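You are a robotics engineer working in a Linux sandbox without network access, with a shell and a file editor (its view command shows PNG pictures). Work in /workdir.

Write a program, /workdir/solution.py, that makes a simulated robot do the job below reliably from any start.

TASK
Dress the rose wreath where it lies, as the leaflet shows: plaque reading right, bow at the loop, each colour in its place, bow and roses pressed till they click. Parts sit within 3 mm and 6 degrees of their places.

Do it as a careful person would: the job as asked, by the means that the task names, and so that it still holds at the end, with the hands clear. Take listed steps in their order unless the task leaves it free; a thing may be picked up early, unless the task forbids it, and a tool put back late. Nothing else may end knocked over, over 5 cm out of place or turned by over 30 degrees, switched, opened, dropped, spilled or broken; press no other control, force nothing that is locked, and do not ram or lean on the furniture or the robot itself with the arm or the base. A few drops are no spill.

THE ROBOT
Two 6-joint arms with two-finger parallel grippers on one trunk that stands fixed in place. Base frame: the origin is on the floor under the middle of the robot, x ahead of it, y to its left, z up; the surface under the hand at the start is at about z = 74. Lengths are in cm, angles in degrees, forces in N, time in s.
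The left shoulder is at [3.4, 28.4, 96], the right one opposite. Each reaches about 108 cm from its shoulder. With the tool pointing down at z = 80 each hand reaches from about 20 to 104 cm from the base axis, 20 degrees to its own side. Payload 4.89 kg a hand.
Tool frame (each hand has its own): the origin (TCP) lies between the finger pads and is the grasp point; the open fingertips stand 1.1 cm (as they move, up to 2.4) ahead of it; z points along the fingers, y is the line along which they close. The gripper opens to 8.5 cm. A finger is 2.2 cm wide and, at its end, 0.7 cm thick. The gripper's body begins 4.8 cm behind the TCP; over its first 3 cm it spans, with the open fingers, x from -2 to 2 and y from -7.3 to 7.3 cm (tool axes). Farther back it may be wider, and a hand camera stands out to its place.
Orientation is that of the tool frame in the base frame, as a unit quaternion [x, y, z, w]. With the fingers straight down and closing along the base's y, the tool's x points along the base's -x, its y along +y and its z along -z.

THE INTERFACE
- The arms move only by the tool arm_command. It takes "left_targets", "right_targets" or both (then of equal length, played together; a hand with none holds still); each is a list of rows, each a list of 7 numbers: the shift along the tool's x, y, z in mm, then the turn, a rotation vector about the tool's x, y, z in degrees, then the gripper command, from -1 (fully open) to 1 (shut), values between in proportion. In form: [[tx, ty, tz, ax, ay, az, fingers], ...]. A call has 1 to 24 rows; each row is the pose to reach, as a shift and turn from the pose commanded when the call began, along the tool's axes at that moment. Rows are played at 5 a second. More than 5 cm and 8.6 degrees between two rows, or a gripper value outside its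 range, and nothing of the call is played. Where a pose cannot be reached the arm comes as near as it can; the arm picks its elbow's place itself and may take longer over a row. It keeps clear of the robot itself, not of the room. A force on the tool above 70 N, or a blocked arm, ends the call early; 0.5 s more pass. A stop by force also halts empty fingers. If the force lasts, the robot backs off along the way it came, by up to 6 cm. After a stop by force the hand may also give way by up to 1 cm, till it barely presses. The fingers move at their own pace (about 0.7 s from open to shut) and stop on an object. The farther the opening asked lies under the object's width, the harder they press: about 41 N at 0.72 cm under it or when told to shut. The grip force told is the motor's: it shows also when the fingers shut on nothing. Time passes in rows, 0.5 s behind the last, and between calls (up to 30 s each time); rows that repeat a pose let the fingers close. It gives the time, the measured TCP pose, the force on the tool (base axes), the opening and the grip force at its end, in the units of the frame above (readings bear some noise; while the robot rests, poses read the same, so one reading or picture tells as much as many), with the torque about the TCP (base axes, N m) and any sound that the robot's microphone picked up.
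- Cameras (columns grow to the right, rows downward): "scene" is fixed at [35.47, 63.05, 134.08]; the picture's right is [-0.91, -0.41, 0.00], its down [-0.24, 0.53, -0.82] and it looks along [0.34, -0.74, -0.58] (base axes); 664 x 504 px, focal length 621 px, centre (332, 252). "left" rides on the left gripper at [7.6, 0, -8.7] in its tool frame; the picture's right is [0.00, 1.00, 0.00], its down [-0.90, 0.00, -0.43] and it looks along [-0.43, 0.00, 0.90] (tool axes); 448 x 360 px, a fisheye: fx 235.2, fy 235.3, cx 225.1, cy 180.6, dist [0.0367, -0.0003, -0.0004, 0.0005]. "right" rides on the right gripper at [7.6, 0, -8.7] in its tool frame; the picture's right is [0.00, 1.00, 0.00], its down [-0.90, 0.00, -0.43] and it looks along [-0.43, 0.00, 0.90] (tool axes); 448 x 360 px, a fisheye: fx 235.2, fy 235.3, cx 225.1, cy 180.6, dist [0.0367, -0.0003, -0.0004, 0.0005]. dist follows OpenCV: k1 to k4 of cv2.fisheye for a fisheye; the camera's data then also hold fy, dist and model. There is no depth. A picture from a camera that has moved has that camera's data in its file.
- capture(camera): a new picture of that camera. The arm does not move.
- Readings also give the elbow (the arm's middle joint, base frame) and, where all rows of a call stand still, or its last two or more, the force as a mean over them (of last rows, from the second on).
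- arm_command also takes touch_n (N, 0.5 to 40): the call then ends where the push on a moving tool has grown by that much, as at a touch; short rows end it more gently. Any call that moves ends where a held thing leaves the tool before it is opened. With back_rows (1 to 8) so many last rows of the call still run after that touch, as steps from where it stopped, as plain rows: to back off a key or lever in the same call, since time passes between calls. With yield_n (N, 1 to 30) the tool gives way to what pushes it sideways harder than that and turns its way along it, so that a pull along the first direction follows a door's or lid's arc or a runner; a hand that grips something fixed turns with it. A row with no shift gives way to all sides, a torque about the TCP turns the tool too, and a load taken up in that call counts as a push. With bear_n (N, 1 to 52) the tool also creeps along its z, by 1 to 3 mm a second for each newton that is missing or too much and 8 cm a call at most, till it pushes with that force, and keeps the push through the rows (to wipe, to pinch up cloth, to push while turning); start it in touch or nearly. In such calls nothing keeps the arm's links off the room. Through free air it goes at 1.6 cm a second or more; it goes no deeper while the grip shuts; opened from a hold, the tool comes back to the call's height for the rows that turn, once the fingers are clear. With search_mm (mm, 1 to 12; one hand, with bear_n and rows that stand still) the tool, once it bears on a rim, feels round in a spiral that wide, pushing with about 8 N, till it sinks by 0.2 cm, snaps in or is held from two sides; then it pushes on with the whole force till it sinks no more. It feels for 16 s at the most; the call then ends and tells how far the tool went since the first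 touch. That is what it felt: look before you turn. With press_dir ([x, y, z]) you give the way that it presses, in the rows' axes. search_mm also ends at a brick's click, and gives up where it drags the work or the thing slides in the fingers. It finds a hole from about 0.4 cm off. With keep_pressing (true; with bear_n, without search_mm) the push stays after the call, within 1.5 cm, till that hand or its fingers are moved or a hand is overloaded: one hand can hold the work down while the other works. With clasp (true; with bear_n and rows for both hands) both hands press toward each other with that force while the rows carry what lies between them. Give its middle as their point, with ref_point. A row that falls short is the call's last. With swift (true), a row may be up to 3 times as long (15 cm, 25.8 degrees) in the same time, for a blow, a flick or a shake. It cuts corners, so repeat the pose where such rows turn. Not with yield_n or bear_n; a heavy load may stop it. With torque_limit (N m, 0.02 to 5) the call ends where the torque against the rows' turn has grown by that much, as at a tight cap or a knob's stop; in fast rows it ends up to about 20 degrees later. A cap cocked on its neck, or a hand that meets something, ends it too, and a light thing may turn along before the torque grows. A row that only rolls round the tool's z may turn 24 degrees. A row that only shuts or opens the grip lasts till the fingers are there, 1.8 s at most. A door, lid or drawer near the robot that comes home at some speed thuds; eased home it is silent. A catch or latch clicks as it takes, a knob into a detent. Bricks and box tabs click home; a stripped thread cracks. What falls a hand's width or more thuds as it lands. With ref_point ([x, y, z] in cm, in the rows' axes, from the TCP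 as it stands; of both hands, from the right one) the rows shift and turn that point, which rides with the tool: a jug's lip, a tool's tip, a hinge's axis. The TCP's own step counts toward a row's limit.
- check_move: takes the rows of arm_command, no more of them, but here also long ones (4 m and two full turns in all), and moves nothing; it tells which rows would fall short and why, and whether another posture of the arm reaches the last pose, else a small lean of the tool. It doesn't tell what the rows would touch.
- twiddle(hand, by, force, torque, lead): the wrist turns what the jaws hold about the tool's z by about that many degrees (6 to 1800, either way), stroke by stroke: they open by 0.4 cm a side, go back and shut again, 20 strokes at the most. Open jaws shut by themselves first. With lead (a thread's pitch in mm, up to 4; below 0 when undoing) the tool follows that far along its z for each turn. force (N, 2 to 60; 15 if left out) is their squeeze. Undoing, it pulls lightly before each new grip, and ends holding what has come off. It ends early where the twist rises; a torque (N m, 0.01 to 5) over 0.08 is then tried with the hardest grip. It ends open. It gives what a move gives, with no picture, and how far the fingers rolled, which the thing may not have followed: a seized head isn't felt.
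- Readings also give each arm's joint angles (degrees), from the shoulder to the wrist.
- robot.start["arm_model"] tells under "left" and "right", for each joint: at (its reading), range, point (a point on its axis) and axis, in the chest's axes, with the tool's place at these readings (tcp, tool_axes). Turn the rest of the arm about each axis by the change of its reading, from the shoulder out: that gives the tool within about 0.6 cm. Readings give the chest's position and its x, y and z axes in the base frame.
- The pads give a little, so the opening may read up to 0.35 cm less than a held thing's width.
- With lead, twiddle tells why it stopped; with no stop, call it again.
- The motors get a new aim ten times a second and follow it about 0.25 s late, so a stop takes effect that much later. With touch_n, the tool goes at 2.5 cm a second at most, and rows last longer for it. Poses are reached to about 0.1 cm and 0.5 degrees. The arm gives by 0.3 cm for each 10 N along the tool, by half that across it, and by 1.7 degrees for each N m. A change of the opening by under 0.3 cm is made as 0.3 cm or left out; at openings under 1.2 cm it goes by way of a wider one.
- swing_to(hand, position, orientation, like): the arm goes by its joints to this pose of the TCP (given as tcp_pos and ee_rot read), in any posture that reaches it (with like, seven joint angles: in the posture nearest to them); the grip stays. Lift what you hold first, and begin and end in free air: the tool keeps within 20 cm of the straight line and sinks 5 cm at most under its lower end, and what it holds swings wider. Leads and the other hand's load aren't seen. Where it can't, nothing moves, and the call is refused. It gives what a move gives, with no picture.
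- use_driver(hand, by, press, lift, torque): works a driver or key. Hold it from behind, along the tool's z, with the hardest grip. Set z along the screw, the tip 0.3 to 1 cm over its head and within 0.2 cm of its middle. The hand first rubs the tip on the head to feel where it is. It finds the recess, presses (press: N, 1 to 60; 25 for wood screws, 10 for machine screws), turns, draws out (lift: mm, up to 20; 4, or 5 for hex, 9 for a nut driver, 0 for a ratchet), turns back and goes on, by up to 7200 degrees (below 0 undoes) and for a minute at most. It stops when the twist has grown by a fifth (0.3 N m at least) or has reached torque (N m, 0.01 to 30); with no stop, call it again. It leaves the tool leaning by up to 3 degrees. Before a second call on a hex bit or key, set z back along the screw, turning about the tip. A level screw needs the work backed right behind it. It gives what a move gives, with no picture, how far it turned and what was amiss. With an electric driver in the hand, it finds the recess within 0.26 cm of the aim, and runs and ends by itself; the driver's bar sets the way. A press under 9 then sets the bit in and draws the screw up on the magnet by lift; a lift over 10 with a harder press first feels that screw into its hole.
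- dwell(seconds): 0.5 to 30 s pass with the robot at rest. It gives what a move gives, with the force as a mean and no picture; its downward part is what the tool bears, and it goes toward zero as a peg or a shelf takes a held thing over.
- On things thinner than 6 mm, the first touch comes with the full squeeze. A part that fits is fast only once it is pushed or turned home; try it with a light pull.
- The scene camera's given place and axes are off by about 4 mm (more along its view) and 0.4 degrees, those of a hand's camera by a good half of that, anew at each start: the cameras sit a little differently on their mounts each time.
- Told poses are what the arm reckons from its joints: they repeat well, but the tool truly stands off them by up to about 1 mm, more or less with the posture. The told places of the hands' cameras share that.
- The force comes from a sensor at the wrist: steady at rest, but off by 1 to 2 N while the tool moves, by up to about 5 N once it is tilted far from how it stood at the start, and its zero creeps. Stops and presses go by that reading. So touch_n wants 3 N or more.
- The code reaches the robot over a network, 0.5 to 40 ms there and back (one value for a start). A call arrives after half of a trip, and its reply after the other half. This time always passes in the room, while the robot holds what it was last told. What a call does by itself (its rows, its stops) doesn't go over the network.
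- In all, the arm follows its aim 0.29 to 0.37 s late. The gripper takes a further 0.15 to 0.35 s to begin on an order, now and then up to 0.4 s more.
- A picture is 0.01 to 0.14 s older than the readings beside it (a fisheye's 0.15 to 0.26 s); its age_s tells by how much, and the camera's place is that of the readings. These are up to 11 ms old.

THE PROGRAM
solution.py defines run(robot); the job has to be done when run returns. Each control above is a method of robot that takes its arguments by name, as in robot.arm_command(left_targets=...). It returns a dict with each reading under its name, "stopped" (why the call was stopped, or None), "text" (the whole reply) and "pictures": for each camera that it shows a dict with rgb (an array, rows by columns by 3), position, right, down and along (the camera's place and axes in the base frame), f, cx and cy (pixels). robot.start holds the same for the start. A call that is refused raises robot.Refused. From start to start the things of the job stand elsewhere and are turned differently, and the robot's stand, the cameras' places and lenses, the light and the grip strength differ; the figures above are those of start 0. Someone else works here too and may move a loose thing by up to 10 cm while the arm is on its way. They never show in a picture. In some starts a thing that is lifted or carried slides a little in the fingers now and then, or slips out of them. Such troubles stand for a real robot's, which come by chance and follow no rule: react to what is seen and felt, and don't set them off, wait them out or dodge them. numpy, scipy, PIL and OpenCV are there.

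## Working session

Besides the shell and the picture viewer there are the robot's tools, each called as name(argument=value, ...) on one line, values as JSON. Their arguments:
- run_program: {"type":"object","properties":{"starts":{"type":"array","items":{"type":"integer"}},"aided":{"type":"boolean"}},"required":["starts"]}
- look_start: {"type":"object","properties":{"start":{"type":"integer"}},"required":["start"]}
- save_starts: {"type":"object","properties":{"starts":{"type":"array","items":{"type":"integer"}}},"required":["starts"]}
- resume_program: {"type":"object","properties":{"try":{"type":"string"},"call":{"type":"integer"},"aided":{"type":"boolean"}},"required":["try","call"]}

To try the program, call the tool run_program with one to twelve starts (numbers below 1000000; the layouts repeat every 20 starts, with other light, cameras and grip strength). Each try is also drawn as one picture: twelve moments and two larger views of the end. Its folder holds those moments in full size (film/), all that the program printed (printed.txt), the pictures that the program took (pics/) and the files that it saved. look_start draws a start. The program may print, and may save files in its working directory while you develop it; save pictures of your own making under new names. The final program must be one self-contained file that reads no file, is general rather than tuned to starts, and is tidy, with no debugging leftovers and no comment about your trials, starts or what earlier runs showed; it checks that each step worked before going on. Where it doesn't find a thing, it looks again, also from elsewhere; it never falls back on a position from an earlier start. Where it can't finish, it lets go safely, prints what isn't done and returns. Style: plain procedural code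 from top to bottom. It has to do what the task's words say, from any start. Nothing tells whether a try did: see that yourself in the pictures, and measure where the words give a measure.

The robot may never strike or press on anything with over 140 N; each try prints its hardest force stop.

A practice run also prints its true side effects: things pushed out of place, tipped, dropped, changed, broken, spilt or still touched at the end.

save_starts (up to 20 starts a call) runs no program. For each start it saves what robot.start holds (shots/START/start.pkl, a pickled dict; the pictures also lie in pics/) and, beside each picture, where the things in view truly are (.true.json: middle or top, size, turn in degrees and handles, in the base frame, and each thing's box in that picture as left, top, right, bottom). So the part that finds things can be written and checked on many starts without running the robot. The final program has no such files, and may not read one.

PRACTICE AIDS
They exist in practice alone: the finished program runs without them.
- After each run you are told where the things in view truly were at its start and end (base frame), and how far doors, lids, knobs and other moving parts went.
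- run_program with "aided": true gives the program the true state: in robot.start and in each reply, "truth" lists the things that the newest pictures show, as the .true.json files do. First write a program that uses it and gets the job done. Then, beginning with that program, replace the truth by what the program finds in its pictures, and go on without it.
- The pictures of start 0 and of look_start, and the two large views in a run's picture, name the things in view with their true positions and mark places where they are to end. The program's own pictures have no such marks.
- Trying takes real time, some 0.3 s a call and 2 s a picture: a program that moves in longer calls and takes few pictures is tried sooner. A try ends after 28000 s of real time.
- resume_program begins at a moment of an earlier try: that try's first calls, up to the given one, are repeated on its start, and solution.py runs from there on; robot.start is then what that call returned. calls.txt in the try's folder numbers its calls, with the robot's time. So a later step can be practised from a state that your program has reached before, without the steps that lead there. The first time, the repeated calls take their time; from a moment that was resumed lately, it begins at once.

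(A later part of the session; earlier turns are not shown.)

```bash
cd /workdir/dev; cat job.py
```

```text
# ---------------------------------------------------------------- getting about and looking

RING_TOP = 76.2
SIGHT = np.array([-0.4307, 0, 0.9025])


def picture(hand):
    raw = call("capture", camera=hand)["pictures"][hand]
    pic = corrected(dict(raw, cast=state["cast"][hand]), state["fix"][hand])
    pic["free"] = unhidden(pic, pose(hand), state["now"][hand + "_opening"], state["load"][hand])
    return pic


def travel(hand, goal, opening=None, settle=1):
    """Takes a hand to a goal in free air: straight where that way is clear, else higher up and nearer the robot."""
    points, around, step = hand_points(max(state["opening"][hand], opening or 0)), solids(hand), 4.5
    if state["load"][hand]:
        points, opening, step = np.concatenate([points, part_points(*state["load"][hand])]), None, 2.5
    at, _, _ = route(hand, goal)
    if min(room(hand, p + points @ R.T, around, 0.6) for p, R in map(at, np.linspace(0.05, 0.95, 16))) < 0.3:
        for p, R in (pose(hand), goal):
            go({hand: (p + [-5, 0, 5], R)}, step=step, within=3)
    go({hand: goal}, None if opening is None else {hand: opening}, step, settle)


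def within_reach(hand, p, R):
    """The pose, drawn towards the shoulder as far as the arm and the leaflet need."""
    points = hand_points(8.5)
    for _ in range(20):
        if strain(hand, p, R) < np.inf and room(hand, p + points @ R.T, np.array(FIXTURE)) > 1:
            break
        p = p + 1.5 * unit([30 - p[0], state["ring"][hand][1] + 30 * SIDE[hand] - p[1], 0])
    return p, R


def stand_aside(hand):
    goal = state["ring"][hand][:3] + [-20, 36 * SIDE[hand], 18], DOWN
    if miss({hand: goal}) > 1:
        travel(hand, goal, 1.5)


def look_round(hand, target, distance, zenith):
    """Pictures of a place from three sides, at this angle from overhead."""
    stand_aside(OTHER[hand])
    pics, azimuths = [], (-70, 0, 70) if pose(hand)[1][1, 0] > 0 else (70, 0, -70)
    for azimuth in azimuths:
        R = turn(UP, azimuth) @ turn([0, 1, 0], 25.5 - zenith) @ DOWN
        travel(hand, within_reach(hand, target - R @ (distance * SIGHT + CAMERA_AT), R), 8.5, settle=3)
        pics.append(picture(hand))
    return pics


def find_ring(pics):
    """Finds the ring, feels how high it lies, and learns from its holes how each hand's camera sits on its mount."""
    middle = rough_ring(pics, RING_TOP)
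    for x in (60, 75, 48):
        if middle is None:
            go({hand: (np.array([x, 18 * SIDE[hand], 108]), DOWN) for hand in HANDS}, settle=2)
            middle = rough_ring([picture(hand) for hand in HANDS], RING_TOP)
    if middle is None:
        raise GiveUp("the ring is not found")
    state["ring"] = {hand: np.r_[middle, 0] for hand in HANDS}
    for hand in HANDS:
        for distance in (20, 24, 17):
            pics = look_round(hand, middle, distance, 40)
            ring, _, error = fit_ring(pics, match_ring(pics, middle))
            if error < 1.0:
                break
        else:
            raise GiveUp("the ring's holes are not found")
        ring[2] += np.clip(press_top(hand, ring[:3], [3]), -0.5, 0.5)
        state["ring"][hand], fix, _ = fit_ring(pics, ring)
        state["fix"][hand], middle = fix, ring[:3]
        state["cast"][hand] = colour_cast([corrected(pic["raw"], fix) for pic in pics], ring)


def note_parts(pics, middle, half):
    """Brings the list of loose parts up to date within a square round a place."""
    ring = state["ring"]["left"]
    state["loose"] = [(kind, p) for kind, p in state["loose"] if np.abs(p - middle)[:2].max() > half - 2]
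    for kind, p in sorted(spot_parts(pics, np.r_[middle[:2], ring[2]], half), key=lambda part: part[0] == "wood"):
        known = [(SLOTS[slot][0], on_ring(ring, SLOTS[slot][1])) for slot in state["done"]] + state["loose"]
        x, y, _ = local = (p - ring[:3]) @ turn(UP, ring[3])
        if kind == "wood":
            known_one = any(other in ("plaque", "wood") for other, _ in known) or gaps(local[None], np.array(FIXTURE[2:6])).min() < 0.5
        else:
            known_one = any(other == kind and np.linalg.norm((p - q)[:2]) < 1.4 * PARTS[kind]["radius"] for other, q in known)
        on_table = TABLE_FRONT < x < LEAFLET_FOOT + 0.5 and abs(y) < 62
        if on_table and not known_one and np.abs(p - middle)[:2].max() < half - 1:
            state["loose"].append((kind, p))


def find_parts(kind):
    """Looks over the board and, as long as no loose part of this kind shows, over the table round it."""
    middle, pics = state["ring"]["left"][:3], []
    for spots in (((2, 23), (-18, 20)), ((-8, 15), (-30, 16)), ((-22, 42), (2, 42))):
        for x, y in spots:
            go({hand: within_reach(hand, middle + [x + 7.6, y * SIDE[hand], 19], DOWN) for hand in HANDS},
               {hand: 8.5 for hand in HANDS}, settle=2, within=3)
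            pics += [picture(hand) for hand in HANDS]
        state["loose"] = []
        note_parts(pics, middle, 42 if len(pics) < 12 else 62)
        if any(snags(state["loose"][i][1]) < 2 for i in loose_ones(kind)):
            break
    return bool(loose_ones(kind))


def study(hand, kind, guess):
    """The place and axes of the part of this kind that lies near the guess. It leaves the list of loose parts."""
    pics = look_round(hand, np.r_[guess[:2], state["ring"][hand][2] - 0.5], 17, (40, 40, 30, 47)[snags(guess) % 4])
    note_parts(pics, guess, 10)
    away = [np.linalg.norm((p - guess)[:2]) if other == kind else np.inf for other, p in state["loose"]]
    if min(away, default=np.inf) > 3:
        raise Trouble("the part is not where it was")
    (p, R), quality = fit_part(pics, kind, state["loose"].pop(int(np.argmin(away)))[1])
    if quality < 0.6:
        raise Trouble("the part is not made out")
    if PARTS[kind]["round"]:
        R = turn(UP, np.degrees(np.arctan2(R[1, 2], R[0, 2]))) @ turn([0, 1, 0], angle(R[:, 2], UP))
    return p, R


def is_there(pic, kind, place):
    """Whether the picture shows the part at this place, as far as the place can be seen."""
    view = window(pic, place[0] + PARTS[kind]["middle"] * place[1][:, 2], PARTS[kind]["radius"] + 1.3, 0.06)
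    prepare([view], kind)
    alike, visible = likeness(view, kind, place)
    return alike > 0.55 or visible < 0.2


def seated(hand, slot):
    ring = state["ring"][hand]
    return on_ring(ring, SLOTS[slot][1]), turn(UP, ring[3])


def twist(hand, slot, place):
    """By how many degrees a part at this place is turned from how it should sit in the slot."""
    return 0 if PARTS[SLOTS[slot][0]]["round"] else rotvec(place[1] @ seated(hand, slot)[1].T)[2]


def is_in(hand, slot, place):
    """Whether a part at this place stands in the slot's holes."""
    off = place[0] - seated(hand, slot)[0]
    return (np.linalg.norm(off[:2]) < 0.45 and off[2] < 0.65 and angle(place[1][:, 2], UP) < 15
            and (SLOTS[slot][0] != "plaque" or abs(twist(hand, slot, place)) < 8))


# ---------------------------------------------------------------- handling

HOPS = [(0, 0, 0)] + list(circle(0.17, 0, 6))


def feel_down(hand, goal, step):
    """Lowers the hand to its goal or to the first touch, and tells how far above the goal it is."""
    move({hand: goal}, step=step, settle=0 if step < 0.2 else 2, touch_n=3 if step < 0.2 else 4)
    return pose(hand)[0][2] - goal[0][2]


def press(hand, force):
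    """Presses straight down and eases off again."""
    down = [float(v) for v in -pose(hand)[1][2]]
    for push, rows in ((force, 5), (1, 3)):
        call("arm_command", **{hand + "_targets": [row(hand)] * rows}, bear_n=push, press_dir=down)


def rise(hand, height):
    p, R = pose(hand)
    go({hand: (p + height * UP, R)}, step=1.5, settle=0, within=3)


def press_top(hand, top, forces):
    """Presses on a top with the shut fingers, harder till it clicks, and tells how much higher it is than thought."""
    p, R = top + tip_ahead(0) * UP, swing(pose(hand)[1][:, 2], -UP) @ pose(hand)[1]
    if strain(hand, p, R) > 0.5:
        R = turn([0, 1, 0], -12) @ DOWN
        p = top - tip_ahead(0) * R[:, 2] + 0.2 * UP
    travel(hand, (p + 2.5 * UP, R), 0.0, settle=4)
    short = feel_down(hand, (p - 0.4 * UP, R), 0.18) - 0.4
    for force in forces:
        if short < 0.9 and "snap" not in state["heard"]:
            press(hand, force)
            short = pose(hand)[0][2] - p[2]
    rise(hand, 4)
    return short


def holds(hand):
    return state["load"][hand] is not None and state["now"][hand + "_opening"] > state["opening"][hand] + 0.08


def let_go(hand, back=0.0):
    """Opens the fingers a little and draws them away, first along their own line if so asked, then upwards."""
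    set_opening(hand, min(8.5, state["now"][hand + "_opening"] + 1.1))
    state["load"][hand] = None
    if back:
        p, R = pose(hand)
        go({hand: (p - back * R[:, 2], R)}, step=1.0, settle=0, within=3)
    rise(hand, 5 - back)


def take(hand, kind, place, grip, goal, held):
    """Closes the fingers on a part, and notes how it sits in them."""
    p, R = goal
    state["tried"].append(goal)
    travel(hand, (p + 4.5 * UP, R), grip["gape"], settle=3)
    if not is_there(picture(hand), kind, place):
        raise Trouble("the part has moved")
    if feel_down(hand, goal, 0.3) > 0.5:
        raise Trouble("something is in the fingers' way")
    if state["now"]["stopped"]:
        rise(hand, 0.2)
    off = R.T @ (p - pose(hand)[0])
    state["load"][hand] = kind, (held[0] + off * [1, 0, 1], held[1])
    for opening in grip["steps"]:
        if set_opening(hand, opening)[hand + "_grip_force"] > (3.5 if opening < grip["width"] - 0.2 else 6) and holds(hand):
            break
    if not holds(hand):
        raise Trouble("the fingers closed on nothing")
    if abs(state["now"][hand + "_opening"] - grip["width"]) > 0.6:
        raise Trouble("the part sits wrongly in the fingers")


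def free_spot(spots, enough):
    """The first of the spots that is far enough from the loose parts, else the freest."""
    return max(spots, key=lambda spot: min([enough] + [np.linalg.norm((p - spot)[:2]) for _, p in state["loose"]]))


def inspect(hand):
    """Shows the held part's pegs to the other hand's camera from several sides, over bare table, and notes how it sits."""
    kind, held = state["load"][hand]
    ring, viewer, shots = state["ring"][hand], OTHER[hand], []
    behind = free_spot([np.array([ring[0] + x, y + 10 * SIDE[hand], ring[2]]) for y in (0, -5, 5) for x in (-25, -29, -22)], 7)
    spot, sight = behind + [0, -10 * SIDE[hand], 5], turn([1, 0, 0], 55 * SIDE[hand]) @ DOWN
    tips = held[0] - PARTS[kind]["peg_length"] * held[1][:, 2]
    try:
        for roll in (-130, -30, 120)[::1 if pose(hand)[1][1, 0] < 0 else -1] + (40, -80):
            R = turn([1, 0, 0], -35 * SIDE[hand]) @ DOWN @ turn(UP, roll)
            askew = np.clip(90 - angle(R @ held[1][:, 2], sight[:, 2]), -10, 10)
            R = turn([1, 0, 0], askew * SIDE[hand]) @ R
            if shots:
                go({hand: (spot - R @ tips, R)}, settle=3)
            else:
                travel(hand, (spot - R @ tips, R), settle=0)
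                travel(viewer, (spot - sight @ (12.5 * UP + CAMERA_AT), sight), settle=3)
            shots.append((picture(viewer), pose(hand)))
            found = fit_held(kind, held, shots) if len(shots) > 2 else None
            if found:
                state["load"][hand] = kind, found
                return
        raise Trouble("the held part's pegs are not made out")
    finally:
        stand_aside(viewer)


def ring_now(hand, slot):
    """The ring's place as its open holes show it just now, those near the slot counting most; None if none shows."""
    pic, ring, sights = picture(hand), state["ring"][hand], []
    for hole in HOLES:
        if all(np.linalg.norm(hole - SLOTS[done][1]) > 2.5 for done in state["done"]):
            uv = hole_pixel(pic, on_ring(ring, hole), 0.7)
            if uv is not None and sample(cv2.erode(pic["free"], np.ones((9, 9))), uv[None, None])[0, 0] > 0.5:
                sights.append((hole, uv, 0.4 + 0.25 * np.linalg.norm(hole - SLOTS[slot][1])))

    def misfit(x):
        return np.r_[np.ravel([(project(pic, on_ring(ring + x, hole)) - uv) / spread for hole, uv, spread in sights]),
                     x / [1, 1, 0.001, 0.7]]
    return ring + least_squares(misfit, np.zeros(4), loss="soft_l1").x if sights else None


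def insert(hand, slot, grip, hops):
    """Sets the held part's pegs into their holes and presses it home; where they stand on the wood, it hops round.
    Tells whether they went in."""
    kind, held = state["load"][hand]
    _, goal = plan_seat(hand, slot, held, grip)
    if goal is None:
        raise Trouble("the part cannot be brought to its place as it is held")
    (p, R), was, length = goal, state["ring"][hand], PARTS[kind]["peg_length"]
    for back in ((0, 0, -6.5), (-3, 0, -8), (2, 2, -9)):
        travel(hand, (p + R @ back, R), settle=3)
        now = ring_now(hand, slot)
        if now is not None:
            spin = turn(UP, now[3] - was[3])
            p, R = now[:3] + spin @ (p - was[:3]), spin @ R
            break
    for hop in hops:
        above = {hand: (p + hop + (length + 0.45) * UP, R)}
        go(above, step=2, settle=3)
        if miss(above) > 0.05:
            go(above, settle=2)
        if not holds(hand):
            raise Trouble("the part has slipped out")
        feel_down(hand, (p + hop, R), 0.12)
        press(hand, 8)
        if "snap" in state["heard"] or pose(hand)[0][2] - p[2] < 0.5 * length:
            return True
    rise(hand, 4)
    return False


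def straighten(hand, slot):
    """The bow can turn on its one peg: looks at it, and turns it square if it is not."""
    home = seated(hand, slot)
    for _ in range(3):
        place = study(hand, "bow", home[0])
        if not is_in(hand, slot, place):
            raise Trouble("the bow is not in its place")
        if abs(twist(hand, slot, place)) < 2.5:
            return
        place = home[0], turn(UP, twist(hand, slot, place)) @ home[1]
        _, plan = plan_grasp(hand, "bow", place, slot)
        if plan is None:
            break
        take(hand, "bow", place, *plan)
        go({hand: tool_pose(home, plan[2])}, settle=3)
        press(hand, 8)
        let_go(hand)
    raise Trouble("the bow does not sit square")


def secure(hand, slot):
    """Presses a part that stands in its holes till it clicks, unless it has, and checks that it sits right."""
    kind = SLOTS[slot][0]
    if "snap" not in state["heard"]:
        top = seated(hand, slot)[0] + PARTS[kind]["top"] * UP
        if abs(press_top(hand, top, [6] if kind == "plaque" else [10, 17])) > 0.35:
            raise Trouble("the part is not down in its place")
    if kind == "bow":
        straighten(hand, slot)
    elif not is_there(picture(hand), kind, seated(hand, slot)):
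        raise Trouble("the part is not seen in its place")
    state["done"].append(slot)


def lay_down(hand):
    """Lays the held part on the bare table, no more tilted than it lies by itself, and with room all round."""
    kind, held = state["load"][hand]
    ring, around, options = state["ring"][hand], solids(hand), []
    points, load = hand_points(state["opening"][hand], min(8.5, state["opening"][hand] + 1.5)), part_points(kind, held)
    spot = free_spot([np.array([ring[0] - 24, ring[1] / 2 + y * SIDE[hand], ring[2] - 2.2]) for y in (10, 18, 2, 26, -6)], 9)
    for lean, yaw in itertools.product(range(-63, 64, 7), range(0, 360, 15)):
        R = turn([1, 0, 0], lean) @ turn(UP, yaw) @ DOWN
        up = R @ held[1][:, 2]
        bottom = (load @ R.T)[:, 2].min()
        fall = max(0, 0.3 + bottom - (points @ R.T)[:, 2].min())
        p = np.r_[(spot - R @ held[0])[:2], spot[2] + fall - bottom]
        if room(hand, p + points @ R.T, around) > 0.5:
            options.append(((lean / 60) ** 2 + max(0, angle(up, UP) - PARTS[kind]["lies_at"]) / 10 + abs(up[0]) + fall, p, R))
    options = [(cost + strain(hand, p, R), p, R) for cost, p, R in sorted(options, key=lambda option: option[0])[:30]]
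    if not options:
        raise Trouble("there is no room to lay the part down")
    _, p, R = min(options, key=lambda option: option[0])
    travel(hand, (p + 4 * UP, R))
    feel_down(hand, (p - 0.2 * UP, R), 0.3)
    let_go(hand, 2.5)
    state["loose"].append(("plaque" if kind == "wood" else kind, spot + 1.5 * UP))


def dress(slots):
    """Brings one loose part to one of these slots or, if it lies awkwardly, to where it can be taken better."""
    slot, i, hands = assign(slots)
    kind, guess = state["loose"][i]
    state["heard"] = ""
    state["snags"].append(guess)
    for hand in hands:
        place = study(hand, kind, guess)
        for other in slots:
            if is_in(hand, other, place):
                return secure(hand, other)
        cost, plan = plan_grasp(hand, kind, place, slot)
        direct = cost < (4 if guess[0] < state["ring"][hand][0] - 20 else 2.3)
        if not direct:
            other_cost, other = plan_grasp(hand, kind, place)
            direct = cost < min(other_cost, 4)
            plan = plan if direct else other
        if plan:
            break
    else:
        raise Trouble("the part cannot be gripped where it lies")
    take(hand, kind, place, *plan)
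    state["snags"].pop()
    rise(hand, 4)
    if not direct:
        return lay_down(hand)
    for hops in (HOPS[:1], HOPS, HOPS):
        inspect(hand)
        if insert(hand, slot, plan[0], hops):
            let_go(hand)
            return secure(hand, slot)
    raise Trouble("the peg does not find its hole")


def free_hands():
    """After a mishap: gets both hands clear and puts down what is still held."""
    for hand in HANDS:
        if not holds(hand):
            state["load"][hand] = None
        if pose(hand)[0][2] < state["ring"][hand][2] + 5:
            if not holds(hand):
                set_opening(hand, min(8.5, max(state["now"][hand + "_opening"], state["opening"][hand] + 1)))
            rise(hand, 5)
    for hand in HANDS:
        if holds(hand):
            stand_aside(OTHER[hand])
            lay_down(hand)


def fill(kind):
    """Fills all the slots of one kind, looking afresh after each mishap."""
    for _ in range(20):
        slots = [slot for slot, (other, _) in enumerate(SLOTS) if other == kind and slot not in state["done"]]
        try:
            free_hands()
            if not slots or not (loose_ones(kind) or find_parts(kind)):
                return
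            dress(slots)
        except Trouble as trouble:
            print(f"{kind}: {trouble}; looking again")
            state["loose"] = [part for i, part in enumerate(state["loose"]) if i not in loose_ones(kind)]


def look_over():
    """Looks the wreath over, and strikes from the list of what is done all that no longer sits right."""
    hand = "left" if state["ring"]["left"][1] > 0 else "right"
    free_hands()
    pics = look_round(hand, on_ring(state["ring"][hand], [2, 0, 0]), 21, 28)
    for slot in list(state["done"]):
        kind, home = SLOTS[slot][0], seated(hand, slot)
        right = sum(is_there(pic, kind, home) for pic in pics) > 1
        if right and kind == "bow":
            right = abs(twist(hand, slot, fit_part(pics, kind, home[0])[0])) < 4
        if not right:
            state["done"].remove(slot)


def withdraw():
    """Lays down what is still held, if need be just where it is, and takes both hands back to where they began."""
    state["calls"] = 0
    for hand in HANDS:
        try:
            free_hands()
        except Trouble:
            if holds(hand):
                p, R = pose(hand)
                feel_down(hand, (np.r_[p[:2], state["ring"][hand][2] - 1], R), 0.4)
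                let_go(hand)
    for hand in HANDS:
        stand_aside(hand)
    go(state["home"], within=3)


def run(robot):
    begin(robot)
    try:
        find_ring([corrected(pic, np.zeros(6)) for pic in robot.start["pictures"].values()])
        for _ in range(3):
            if len(state["done"]) < len(SLOTS):
                for kind in ("plaque", "bow", "pink", "yellow", "purple"):
                    fill(kind)
                look_over()
    except (GiveUp, Trouble, robot.Refused) as reason:
        print("stopped:", reason)
    try:
        if state["ring"]:
            withdraw()
    except (GiveUp, Trouble, robot.Refused) as reason:
        print("the hands are not back:", reason)
    missing = [kind for slot, (kind, _) in enumerate(SLOTS) if slot not in state["done"]]
    print("not done: " + ", ".join(missing) if missing else "the wreath is dressed")
```

```bash
cd /workdir/dev; cat dbg.py; cat lib.py; cat t25.py; cat t26.py; cat t31.py; cat v.sh; cat stats.py; cat edit.py
```

```text
import time, pickle, sys
np.set_printoptions(precision=2, suppress=True, linewidth=200)
T0 = time.time(); LIMIT = 4300
LOG = open('log.txt', 'w', buffering=1)
def log(*a): print(f"{time.time()-T0:.0f}s/{state['now']['clock']:.0f}/#{state['calls']}", *a, file=LOG)
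def truth(kind, p):
    T = [t for t in state.get('truth') or [] if kind.replace('wood', 'plaque') in t['name']]
    return min(T, key=lambda t: np.linalg.norm(np.array(t['centre']) - p)) if T else None
def centre(kind, place): return place[0] + place[1] @ {'bow': [-1.1, 0, .12], 'plaque': [0, 0, -.1], 'wood': [0, 0, -.1]}.get(kind, [0, 0, .4])
def versus(kind, place):
    c = centre(kind, place); t = truth(kind, c); R = place[1]
    yaw = '' if PARTS[kind]['round'] else f" yaw {np.degrees(np.arctan2(-R[1,1],-R[0,1])):.0f}/{t and t['yaw']}"
    return f"{c} err {c-t['centre'] if t else ''} tilt {angle(R[:,2],UP):.0f}/{t and t['tilt']}{yaw}"
def wrap(name, after):
    f = globals()[name]
    def g(*a, **k):
        try: r = f(*a, **k)
        except Trouble as e:
            log(name, 'TROUBLE', e); raise
        after(r, *a, **k); return r
    globals()[name] = g
_call = call
def call(control, **a):
    if time.time() - T0 > LIMIT: raise SystemExit('watchdog')
    r = _call(control, **a)
    if r.get('truth'): state['truth'] = r['truth']
    for k in r:
        if 'out of reach' in k: log('!!', k[:5], r[k])
    if r.get('heard'): log('heard', r['heard'])
    if r.get('stopped') and 'as was asked' not in r['stopped']: log('STOPPED', r['stopped'][:150])
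    return r
def dump(name, obj): pickle.dump(obj, open(f"{state['calls']:04d}_{name}.pkl", 'wb'))
def slim(pics): return [{k: v for k, v in p.items() if k != 'raw'} | {'free': p['free'].astype(np.uint8)} for p in pics]
wrap('find_ring', lambda r, p: log('ring', *state['ring'].values(), *state['fix'].values()))
_np = note_parts
def note_parts(pics, middle, half):
    if half > 20 and state['calls'] > 50: dump('over', dict(pics=slim(pics), ring=state['ring'], done=state['done'], truth=state.get('truth')))
    _np(pics, middle, half)
wrap('find_parts', lambda r, k: log('parts', [(k[:2], (p - state['ring']['left'][:3])[:2].round().astype(int).tolist()) for k, p in state['loose']]))
wrap('fit_part', lambda r, pics, kind, g: (log('fit', kind, versus(kind, r[0]), 'q %.2f' % r[1]), dump('part', dict(pics=slim(pics), kind=kind, guess=g, place=r[0], truth=truth(kind, g)))))
def _pg(r, hand, kind, place, slot=None):
    direct = slot is not None
    if r[1]:
        grip, (p, R), held = r[1]; gc = held[0] + held[1] @ np.array(grip.get('point', (0, 0, .7)))
        log('plan', hand, slot, 'direct' if direct else 'RELAY' if 'bite' in grip else 'PINCH', f"c{r[0]:.1f} w{grip['width']:.1f} lean {angle(R[:,2],-UP):.0f}+{angle(held[1][:,2],-UP):.0f} bite {tip_ahead(grip['width'])-gc[2]:.2f} shift {gc[0]:.1f}")
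    else: log('plan', hand, slot, direct, 'NONE')
wrap('plan_grasp', _pg)
wrap('take', lambda r, h, *a: log('took', state['now'][h + '_opening'], state['now'][h + '_grip_force'], 'cmd', round(state['opening'][h], 2)))
_fh = fit_held
def fit_held(kind, held, shots):
    dump('held', dict(kind=kind, held=held, shots=[(slim([p])[0], q) for p, q in shots]))
    return _fh(kind, held, shots)
def _held(r, kind, held, shots):
    p, R = shots[-1][1]
    if r is None: return log('held NONE', len(shots))
    log('held', state['fit'].x, 'res %.1f' % np.abs(state['fit'].fun[:-9]).max(), versus(kind, (p + R @ r[0], R @ r[1])))
wrap('fit_held', _held)
wrap('ring_now', lambda r, h, s: log('ring_now', None if r is None else r - state['ring'][h]))
def _fd(r, h, g, step):
    if r > .15 or step < .2: log('feel %.2f' % r, (pose(h)[0] - g[0])[:2])
wrap('feel_down', _fd)
wrap('press', lambda r, h, f: log('pressed', f, 'z %.2f' % pose(h)[0][2], state['now'][h + '_opening'], state['now'][h + '_grip_force']))
wrap('insert', lambda r, *a: None)
wrap('press_top', lambda r, *a: log('top %.2f' % r))
wrap('look_over', lambda r: log('LOOKED OVER', state['done']))
wrap('free_hands', lambda r: None)
wrap('lay_down', lambda r, *a: log('laid down'))
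wrap('dress', lambda r, *a: log('== done', state['done']))
DROP = float('__DROP__'); RNG = np.random.default_rng(int(time.time() * 1e6) % 2 ** 31)
def fake(hand):
    kind, held = state['load'][hand]; n = state.setdefault('drops', {}); key = len(state['done'])
    if RNG.random() > DROP * (1 if PARTS[kind]['round'] else 1.3) or sum(n.values()) >= 15 or n.get(key, 0) >= (2 if key > 1 else 3) or not holds(hand): return
    C = state['ring'][hand][:3]
    for _ in range(20):
        a = RNG.uniform(0, 2 * np.pi); spot = C + np.r_[RNG.uniform(1, 12) * np.array([np.cos(a), np.sin(a)]), RNG.uniform(4, 7)]
        R = turn([*RNG.normal(size=2), 0], RNG.uniform(0, 30)) @ turn(UP, RNG.uniform(-100, 100)) @ DOWN; p = spot - R @ held[0]
        if strain(hand, p, R) < 1 and room(hand, p + hand_points(8.5) @ R.T, solids(hand), 1) > 1: break
    else: return
    n[key] = n.get(key, 0) + 1
    travel(hand, (p, R)); set_opening(hand, min(8.5, state['opening'][hand] + 2)); state['load'][hand] = None
    log('FAKE DROP', kind, (spot - C).round(1)); raise Trouble('fake drop')
_insp, _lay = inspect, lay_down
def inspect(hand):
    fake(hand); _insp(hand)
for f in ('motion','vision','parts','seek','plan','job'): exec(open('/workdir/dev/'+f+'.py').read())
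from sheet import *; import glob,json,time,sys
np.set_printoptions(precision=2,suppress=True,linewidth=200)
class Rb: pass
def fat(p): return dict(p,free=p['free'].astype(np.float32))
def peg_overlay(pic,tip,up,z=3,r=45):
    line=sight_peg(pic,tip,up); uv0=project(pic,tip).round().astype(int)
    im=crop(pic['rgb'],*uv0,r,z).copy(); f=lambda p:tuple(np.round((project(pic,p)-uv0+r+.5)*z).astype(int))
    cv2.circle(im,f(tip),3,(0,0,255),1); cv2.line(im,f(tip),f(tip+up),(0,0,255),1)
    if line is not None: cv2.line(im,f(line[0]),f(line[1]),(0,255,0),1)
    cv2.putText(im,'%.2f'%state['contrast'],(5,20),0,.6,(255,0,0),1); return im
# plans for awkward places
exec(open('lib.py').read())
rb=Rb(); rb.start=load('../shots/13/start.pkl'); begin(rb); C=np.array([70.9,8.5,76.2])
state.update(ring={h:np.r_[C,0] for h in HANDS},done=[0,1,2,3,4,5,6])
def show(name,kind,place):
    o=[]
    for slot in (7 if PARTS[kind]['round'] else 1 if kind=='bow' else 0,None):
        t=time.time(); c,g=plan_grasp('left',kind,place,slot)
        if g: grip,(p,R),held=g; o.append(f"c{c:.1f} {'PINCH' if 'pinch' in grip else ''} w{grip['width']:.1f} l{angle(R[:,2],-UP):.0f}+{angle(held[1][:,2],-UP):.0f} close {R[:,1]} tip {p+R[:,2]*tip_ahead(grip['width'])-C} ({time.time()-t:.0f}s)")
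        else: o.append(f'NONE ({time.time()-t:.0f}s)')
    print(name,o,flush=True)
for x in (-3.5,3.5):
  for az in (0,45,90,180):
    R=turn(UP,az)@turn([0,1,0],51); show(f'opening {x} az{az}','yellow',(C+[x,0,-.05]-.95*R[:,2],R))
  R=turn([0,1,0],180); show(f'opening {x} upside','yellow',(C+[x,0,.4],R))
show('table upside','yellow',(C+[-22,0,-.4],turn([0,1,0],180)))
show('wood','wood',(C+[-22,0,-1.6],turn([0,1,0],180)))
x=load('../runs/016_start6/1062_part.pkl'); p,R=x['place']; show('purple','purple',(p-[60.91,-1.55,76.16]+C,R))
state['done']=[0,2,3,4,5,6,7,8,9]
x=load('../runs/016_start8/1480_part.pkl'); p,R=x['place']; show('bow','bow',(p-[65.9,3.5,76.2]+C,R))
exec(open('lib.py').read())
ims=[]
for f in sys.argv[1:]:
    x=load(f'../runs/{f}_part.pkl'); kind=x['kind']; p,R=x['place']
    for pic in x['pics']:
        v=window(fat(pic),p+R[:,2]*.5,3.2 if PARTS[kind]['round'] else 6,0.025 if PARTS[kind]['round'] else 0.047); im=v['rgb'].copy()
        cs,_=cv2.findContours(silhouette(v,[p+q@R.T for q in PARTS[kind]['body']+[peg(1)]]),cv2.RETR_EXTERNAL,cv2.CHAIN_APPROX_NONE); cv2.drawContours(im,cs,-1,(0,255,0),1)
        cv2.putText(im,f[9:],(5,20),0,.6,(255,0,0),1); ims.append(im)
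sheet(ims,6)
# regression of plaque and bow fits
exec(open('lib.py').read())
import multiprocessing as mp, os
if 'old' in sys.argv: exec(open('parts_v3.py').read())
cv2.setNumThreads(1)
def centre(kind, place): return place[0] + place[1] @ {'bow': [-1.1, 0, .12]}.get(kind, [0, 0, -.1])
def fit(f):
    x=load(f); t=x['truth']; kind=x['kind'] if 'old' in sys.argv else x['kind'].replace('wood','plaque')
    pl,q=fit_part([fat(p) for p in x['pics']],kind,x['guess']); R=pl[1]
    dy=(np.degrees(np.arctan2(-R[1,1],-R[0,1]))-t['yaw']+180)%360-180
    if t['tilt']>100 and kind!='bow': dy=(dy+90)%180-90
    return f,kind.replace('wood','plaque'),centre(kind,pl)-t['centre'],angle(R[:,2],UP),t['tilt'],dy,q
if __name__=='__main__':
    if not os.path.exists('/tmp/pl.pkl') or 'relist' in sys.argv:
        L={}
        for f in sorted(glob.glob('../runs/01*/*_part.pkl')):
            x=load(f); t=x['truth']
            if x['kind'] in('plaque','wood','bow') and t and np.linalg.norm((np.array(t['centre'])-x['guess'])[:2])<3 and t['centre'][2]<79:
                L.setdefault((f.split('/')[2],x['kind'],tuple(np.round(np.array(t['centre'])[:2]/1.5)),round(t['tilt']/10)),(f,x['kind']))
        pickle.dump(list(L.values()),open('/tmp/pl.pkl','wb'))
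    L=load('/tmp/pl.pkl')
    with mp.Pool(2) as P: res=P.map(fit,[f for f,k in L if k!='bow']+[f for f,k in L if k=='bow'][::(3 if 'bow' in sys.argv else 999)],1)
    for k in('plaque','bow'):
        r=[x for x in res if x[1]==k and abs(x[3]-x[4])<10]
        print(k,len(r),'mean',np.mean([x[2] for x in r],0),'rms',np.sqrt(np.mean([x[2]**2 for x in r],0)),'tilt %.1f'%np.sqrt(np.mean([(x[3]-x[4])**2 for x in r])),'yaw %.1f'%np.median([abs(x[5]) for x in r]),'q',np.percentile([x[6] for x in r],[0,10,50]))
    for x in res:
        if abs(x[3]-x[4])>7 or np.abs(x[2]).max()>.35 or abs(x[5])>4: print(x[0][8:-9],x[1],x[2],'%.0f/%.0f dy %.0f q%.2f'%x[3:])
#!/bin/bash
# v.sh RUN from to : short view of a log between call numbers
awk -F'#' -v a=${2:-0} -v b=${3:-99999} '{split($2,x," "); if (x[1]>=a && x[1]<=b) print}' /workdir/runs/$1/log.txt | grep -v "dress TROUBLE a hand\|dress TROUBLE fake\|dress TROUBLE the fingers closed\|insert TROUBLE a hand\|True NONE\|ring_now" | sed 's/^[0-9]*s\/[0-9]*\///; s/; the commanded pose is now the measured one//; s/stopped in row/row/; s/parts \[.*/parts/' | cut -c1-${W:-130}
import sys,re,glob,collections
rows=[]
for f in sorted(glob.glob(f'/workdir/runs/{sys.argv[1]}_start*/log.txt')):
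    L=open(f).read().splitlines(); st=f.split('start')[1].split('/')[0]
    for i,l in enumerate(L):
        if ' plan ' in l and 'NONE' not in l and not (i+1<len(L) and ' plan ' in L[i+1] and 'NONE' not in L[i+1]):
            fit=[x for x in L[max(0,i-4):i] if ' fit ' in x][-1:]
            kind=fit[0].split()[2] if fit else '?'; out='ok'; took=''; n0=None
            for m in L[i+1:i+8]:
                n=int(m.split('#')[1].split()[0])
                if ' took ' in m: took=' '.join(m.split()[2:]); n0=n
                if 'take TROUBLE' in m: out=m.split('TROUBLE')[1].strip(); break
                if 'STOPPED' in m and 'left the tool' in m and n0 and n<=n0+1: out='lost in lift'; break
                if ' fit ' in m or 'FAKE' in m or 'laid' in m: break
            t=re.search(r'tilt (\d+/\S+)',fit[0]).group(1) if fit else ''
            rows.append((st,l.split('#')[1].split()[0],kind,l.split()[4],' '.join(l.split()[5:]),t,took,out))
c=collections.Counter((('rose' if r[2] in('pink','yellow','purple') else r[2]),r[3],r[7]) for r in rows)
for k in sorted(c): print(k,c[k])
for r in rows:
    if len(sys.argv)>2 and r[2] not in('plaque','wood') and (r[3]=='PINCH' or r[7]!='ok'): print(*r)
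def sub(f, a, b):
    s = open(f).read(); assert s.count(a) == 1, (f, s.count(a), a); open(f, 'w').write(s.replace(a, b))
```

```bash
cd /workdir/dev; cat vision.py; ls ../runs | tail -30; du -sh ../runs
```

```text
# ---------------------------------------------------------------- cameras

def corrected(raw, fix):
    """A picture with its camera's place and axes, put right by the mount's error (shift, turn)."""
    axes = np.array([raw["right"], raw["down"], raw["along"]]).T
    return dict(raw, raw=raw, at=raw["position"] + axes @ fix[:3],
                axes=axes @ Rot.from_rotvec(fix[3:], degrees=True).as_matrix())


def project(pic, points):
    d = (np.asarray(points) - pic["at"]) @ pic["axes"]
    side = np.hypot(d[..., 0], d[..., 1]) + 1e-9
    off = np.arctan2(side, d[..., 2])
    if "dist" in pic:
        scale = off * np.polyval([*pic["dist"][::-1], 1.0], off * off) / side
    else:
        scale = np.tan(np.minimum(off, 1.5)) / side
    return d[..., :2] * scale[..., None] * [pic["f"], pic.get("fy", pic["f"])] + [pic["cx"], pic["cy"]]


def sample(image, uv):
    uv = uv.astype(np.float32)
    return cv2.remap(image, uv[..., 0], uv[..., 1], cv2.INTER_LINEAR)


def level_grid(middle, half, cell):
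    """Points of a level square round the middle; rows run along x, columns along y."""
    steps = np.arange(-round(half / cell), round(half / cell) + 1) * cell
    x, y = np.meshgrid(steps, steps, indexing="ij")
    return np.asarray(middle) + np.stack([x, y, 0 * x], -1)


def blur(image, sigma):
    return cv2.GaussianBlur(image.astype(np.float32), (0, 0), sigma)


def log_grey(pic):
    return np.log(pic["rgb"].astype(np.float32).mean(2) + 12)


# ---------------------------------------------------------------- the ring

HOLES = np.array([[7.5 * np.cos(a), -7.5 * np.sin(a), 0] for a in np.radians(40 * np.arange(9))]
                 + [[0, 2.4, 0], [0, -2.4, 0]])


def on_ring(ring, points):
    """Base-frame places of points given in the ring's frame: x to the loop, z = 0 on its top."""
    return np.asarray(points, float) @ turn(UP, ring[3]).T + ring[:3]


def rough_ring(pics, top):
    """The ring's middle: a light band with green leaves round a dark inside. None if it isn't seen."""
    grid = level_grid([65, 0, top], 50, 0.4)
    r = np.linalg.norm(level_grid([0, 0, 0], 12, 0.4), axis=-1)
    band, inside, outside = [(m / m.sum()).astype(np.float32) for m in
                             ((r > 5.8) & (r < 9), r < 4.6, (r > 10.2) & (r < 11.5))]
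    total = 0
    for pic in pics:
        uv = project(pic, grid)
        rgb = np.log(sample(pic["rgb"], uv).astype(np.float32) + 12)
        green = np.minimum(rgb[..., 1] - rgb[..., 0], rgb[..., 1] - rgb[..., 2])
        grey = np.maximum(rgb.mean(2), np.log(50))
        light = np.minimum(cv2.filter2D(grey, -1, band - inside), cv2.filter2D(grey, -1, band - outside))
        leaves = cv2.filter2D(np.clip(green - blur(green, 8), 0, 0.2), -1, band)
        total = total + np.maximum(light, 0) * leaves
    best = np.unravel_index(np.argmax(total), total.shape)
    return grid[best] if total[best] > 0.003 else None


def darkness(pic, grid):
    """How much each grid point looks like a small dark hole with light wood all round it."""
    grey = sample(log_grey(pic), project(pic, grid))
    soft = blur(grey, 1.0)
    around = [np.roll(soft, (round(5.5 * np.cos(a)), round(5.5 * np.sin(a))), (0, 1)) for a in np.arange(12) * np.pi / 6]
    return np.clip(np.min(around, 0) - soft, 0, 0.8)


def match_ring(pics, middle):
    """The ring's place and turn, from the pattern of its holes."""
    grid = level_grid(middle, 12, 0.1)
    dark = blur(sum(cv2.dilate(darkness(pic, grid), np.ones((5, 5), np.uint8)) for pic in pics), 1.5) / len(pics)
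    best = (-1, None)
    for yaw in np.arange(-180, 180, 1.0):
        cells = np.round(HOLES @ turn(UP, yaw).T * 10).astype(int) + 120
        score = sum(dark[i - 30:i + 31, j - 30:j + 31] for i, j, _ in cells) / len(HOLES)
        i, j = np.unravel_index(np.argmax(score), score.shape)
        if score[i, j] > best[0]:
            best = (score[i, j], np.r_[grid[i + 90, j + 90], yaw])
    return best[1]


def hole_pixel(pic, place, reach):
    """Where the hole near this place lies in the picture; None if it isn't plainly seen."""
    grid = level_grid(place, 1.6, 0.1)
    dark = darkness(pic, grid) * (np.linalg.norm(grid - place, axis=-1) <= reach)
    if dark.max() < 0.3:
        return None
    spot = grid[np.unravel_index(np.argmax(blur(dark, 1.0)), dark.shape)]
    for _ in range(2):
        grid = level_grid(spot, 0.6, 0.04)
        grey = sample(pic["rgb"].astype(np.float32).mean(2), project(pic, grid))
        r = np.linalg.norm(grid - spot, axis=-1)
        light = np.median(grey[(r > 0.45) & (r < 0.6)])
        weight = np.clip((light - grey) / (light - grey[r < 0.3].min() + 1e-6), 0.25, 0.6) - 0.25
        weight *= r < 0.45
        spot = np.tensordot(weight, grid, 2) / max(weight.sum(), 1e-9)
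    return project(pic, spot) if 0.12 < np.count_nonzero(weight) * 0.04 ** 2 < 0.5 else None


def fit_ring(pics, ring):
    """Fits the ring's place and turn, at its given height, and the camera's mount to the holes in the pictures."""
    x = np.r_[ring, np.zeros(6)]
    for reach in (0.9, 0.4):
        sights = [(pic["raw"], hole, hole_pixel(corrected(pic["raw"], x[4:]), on_ring(x[:4], hole), reach))
                  for pic in pics for hole in HOLES]
        sights = [sight for sight in sights if sight[2] is not None]
        if len(sights) < len(HOLES):
            return ring, np.zeros(6), np.inf

        def misfit(x):
            errors = [project(corrected(raw, x[4:]), on_ring(x[:4], hole)) - uv for raw, hole, uv in sights]
            return np.r_[np.ravel(errors), 100 * (x[2] - ring[2]), x[4:]]
        fit = least_squares(misfit, x, loss="soft_l1", f_scale=0.7)
        x = fit.x
    return x[:4], x[4:], np.sqrt(np.mean(fit.fun ** 2))
011_start2
011_start5
012_start0
012_start1
012_start21
012_start41
013_start0
013_start7
014_start1
014_start7
015_start0
015_start13
015_start20
015_start41
016_start10
016_start11
016_start3
016_start4
016_start6
016_start7
016_start8
016_start9
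017_start12
017_start13
017_start14
017_start15
017_start16
017_start17
017_start18
017_start19
6.5G	../runs
```

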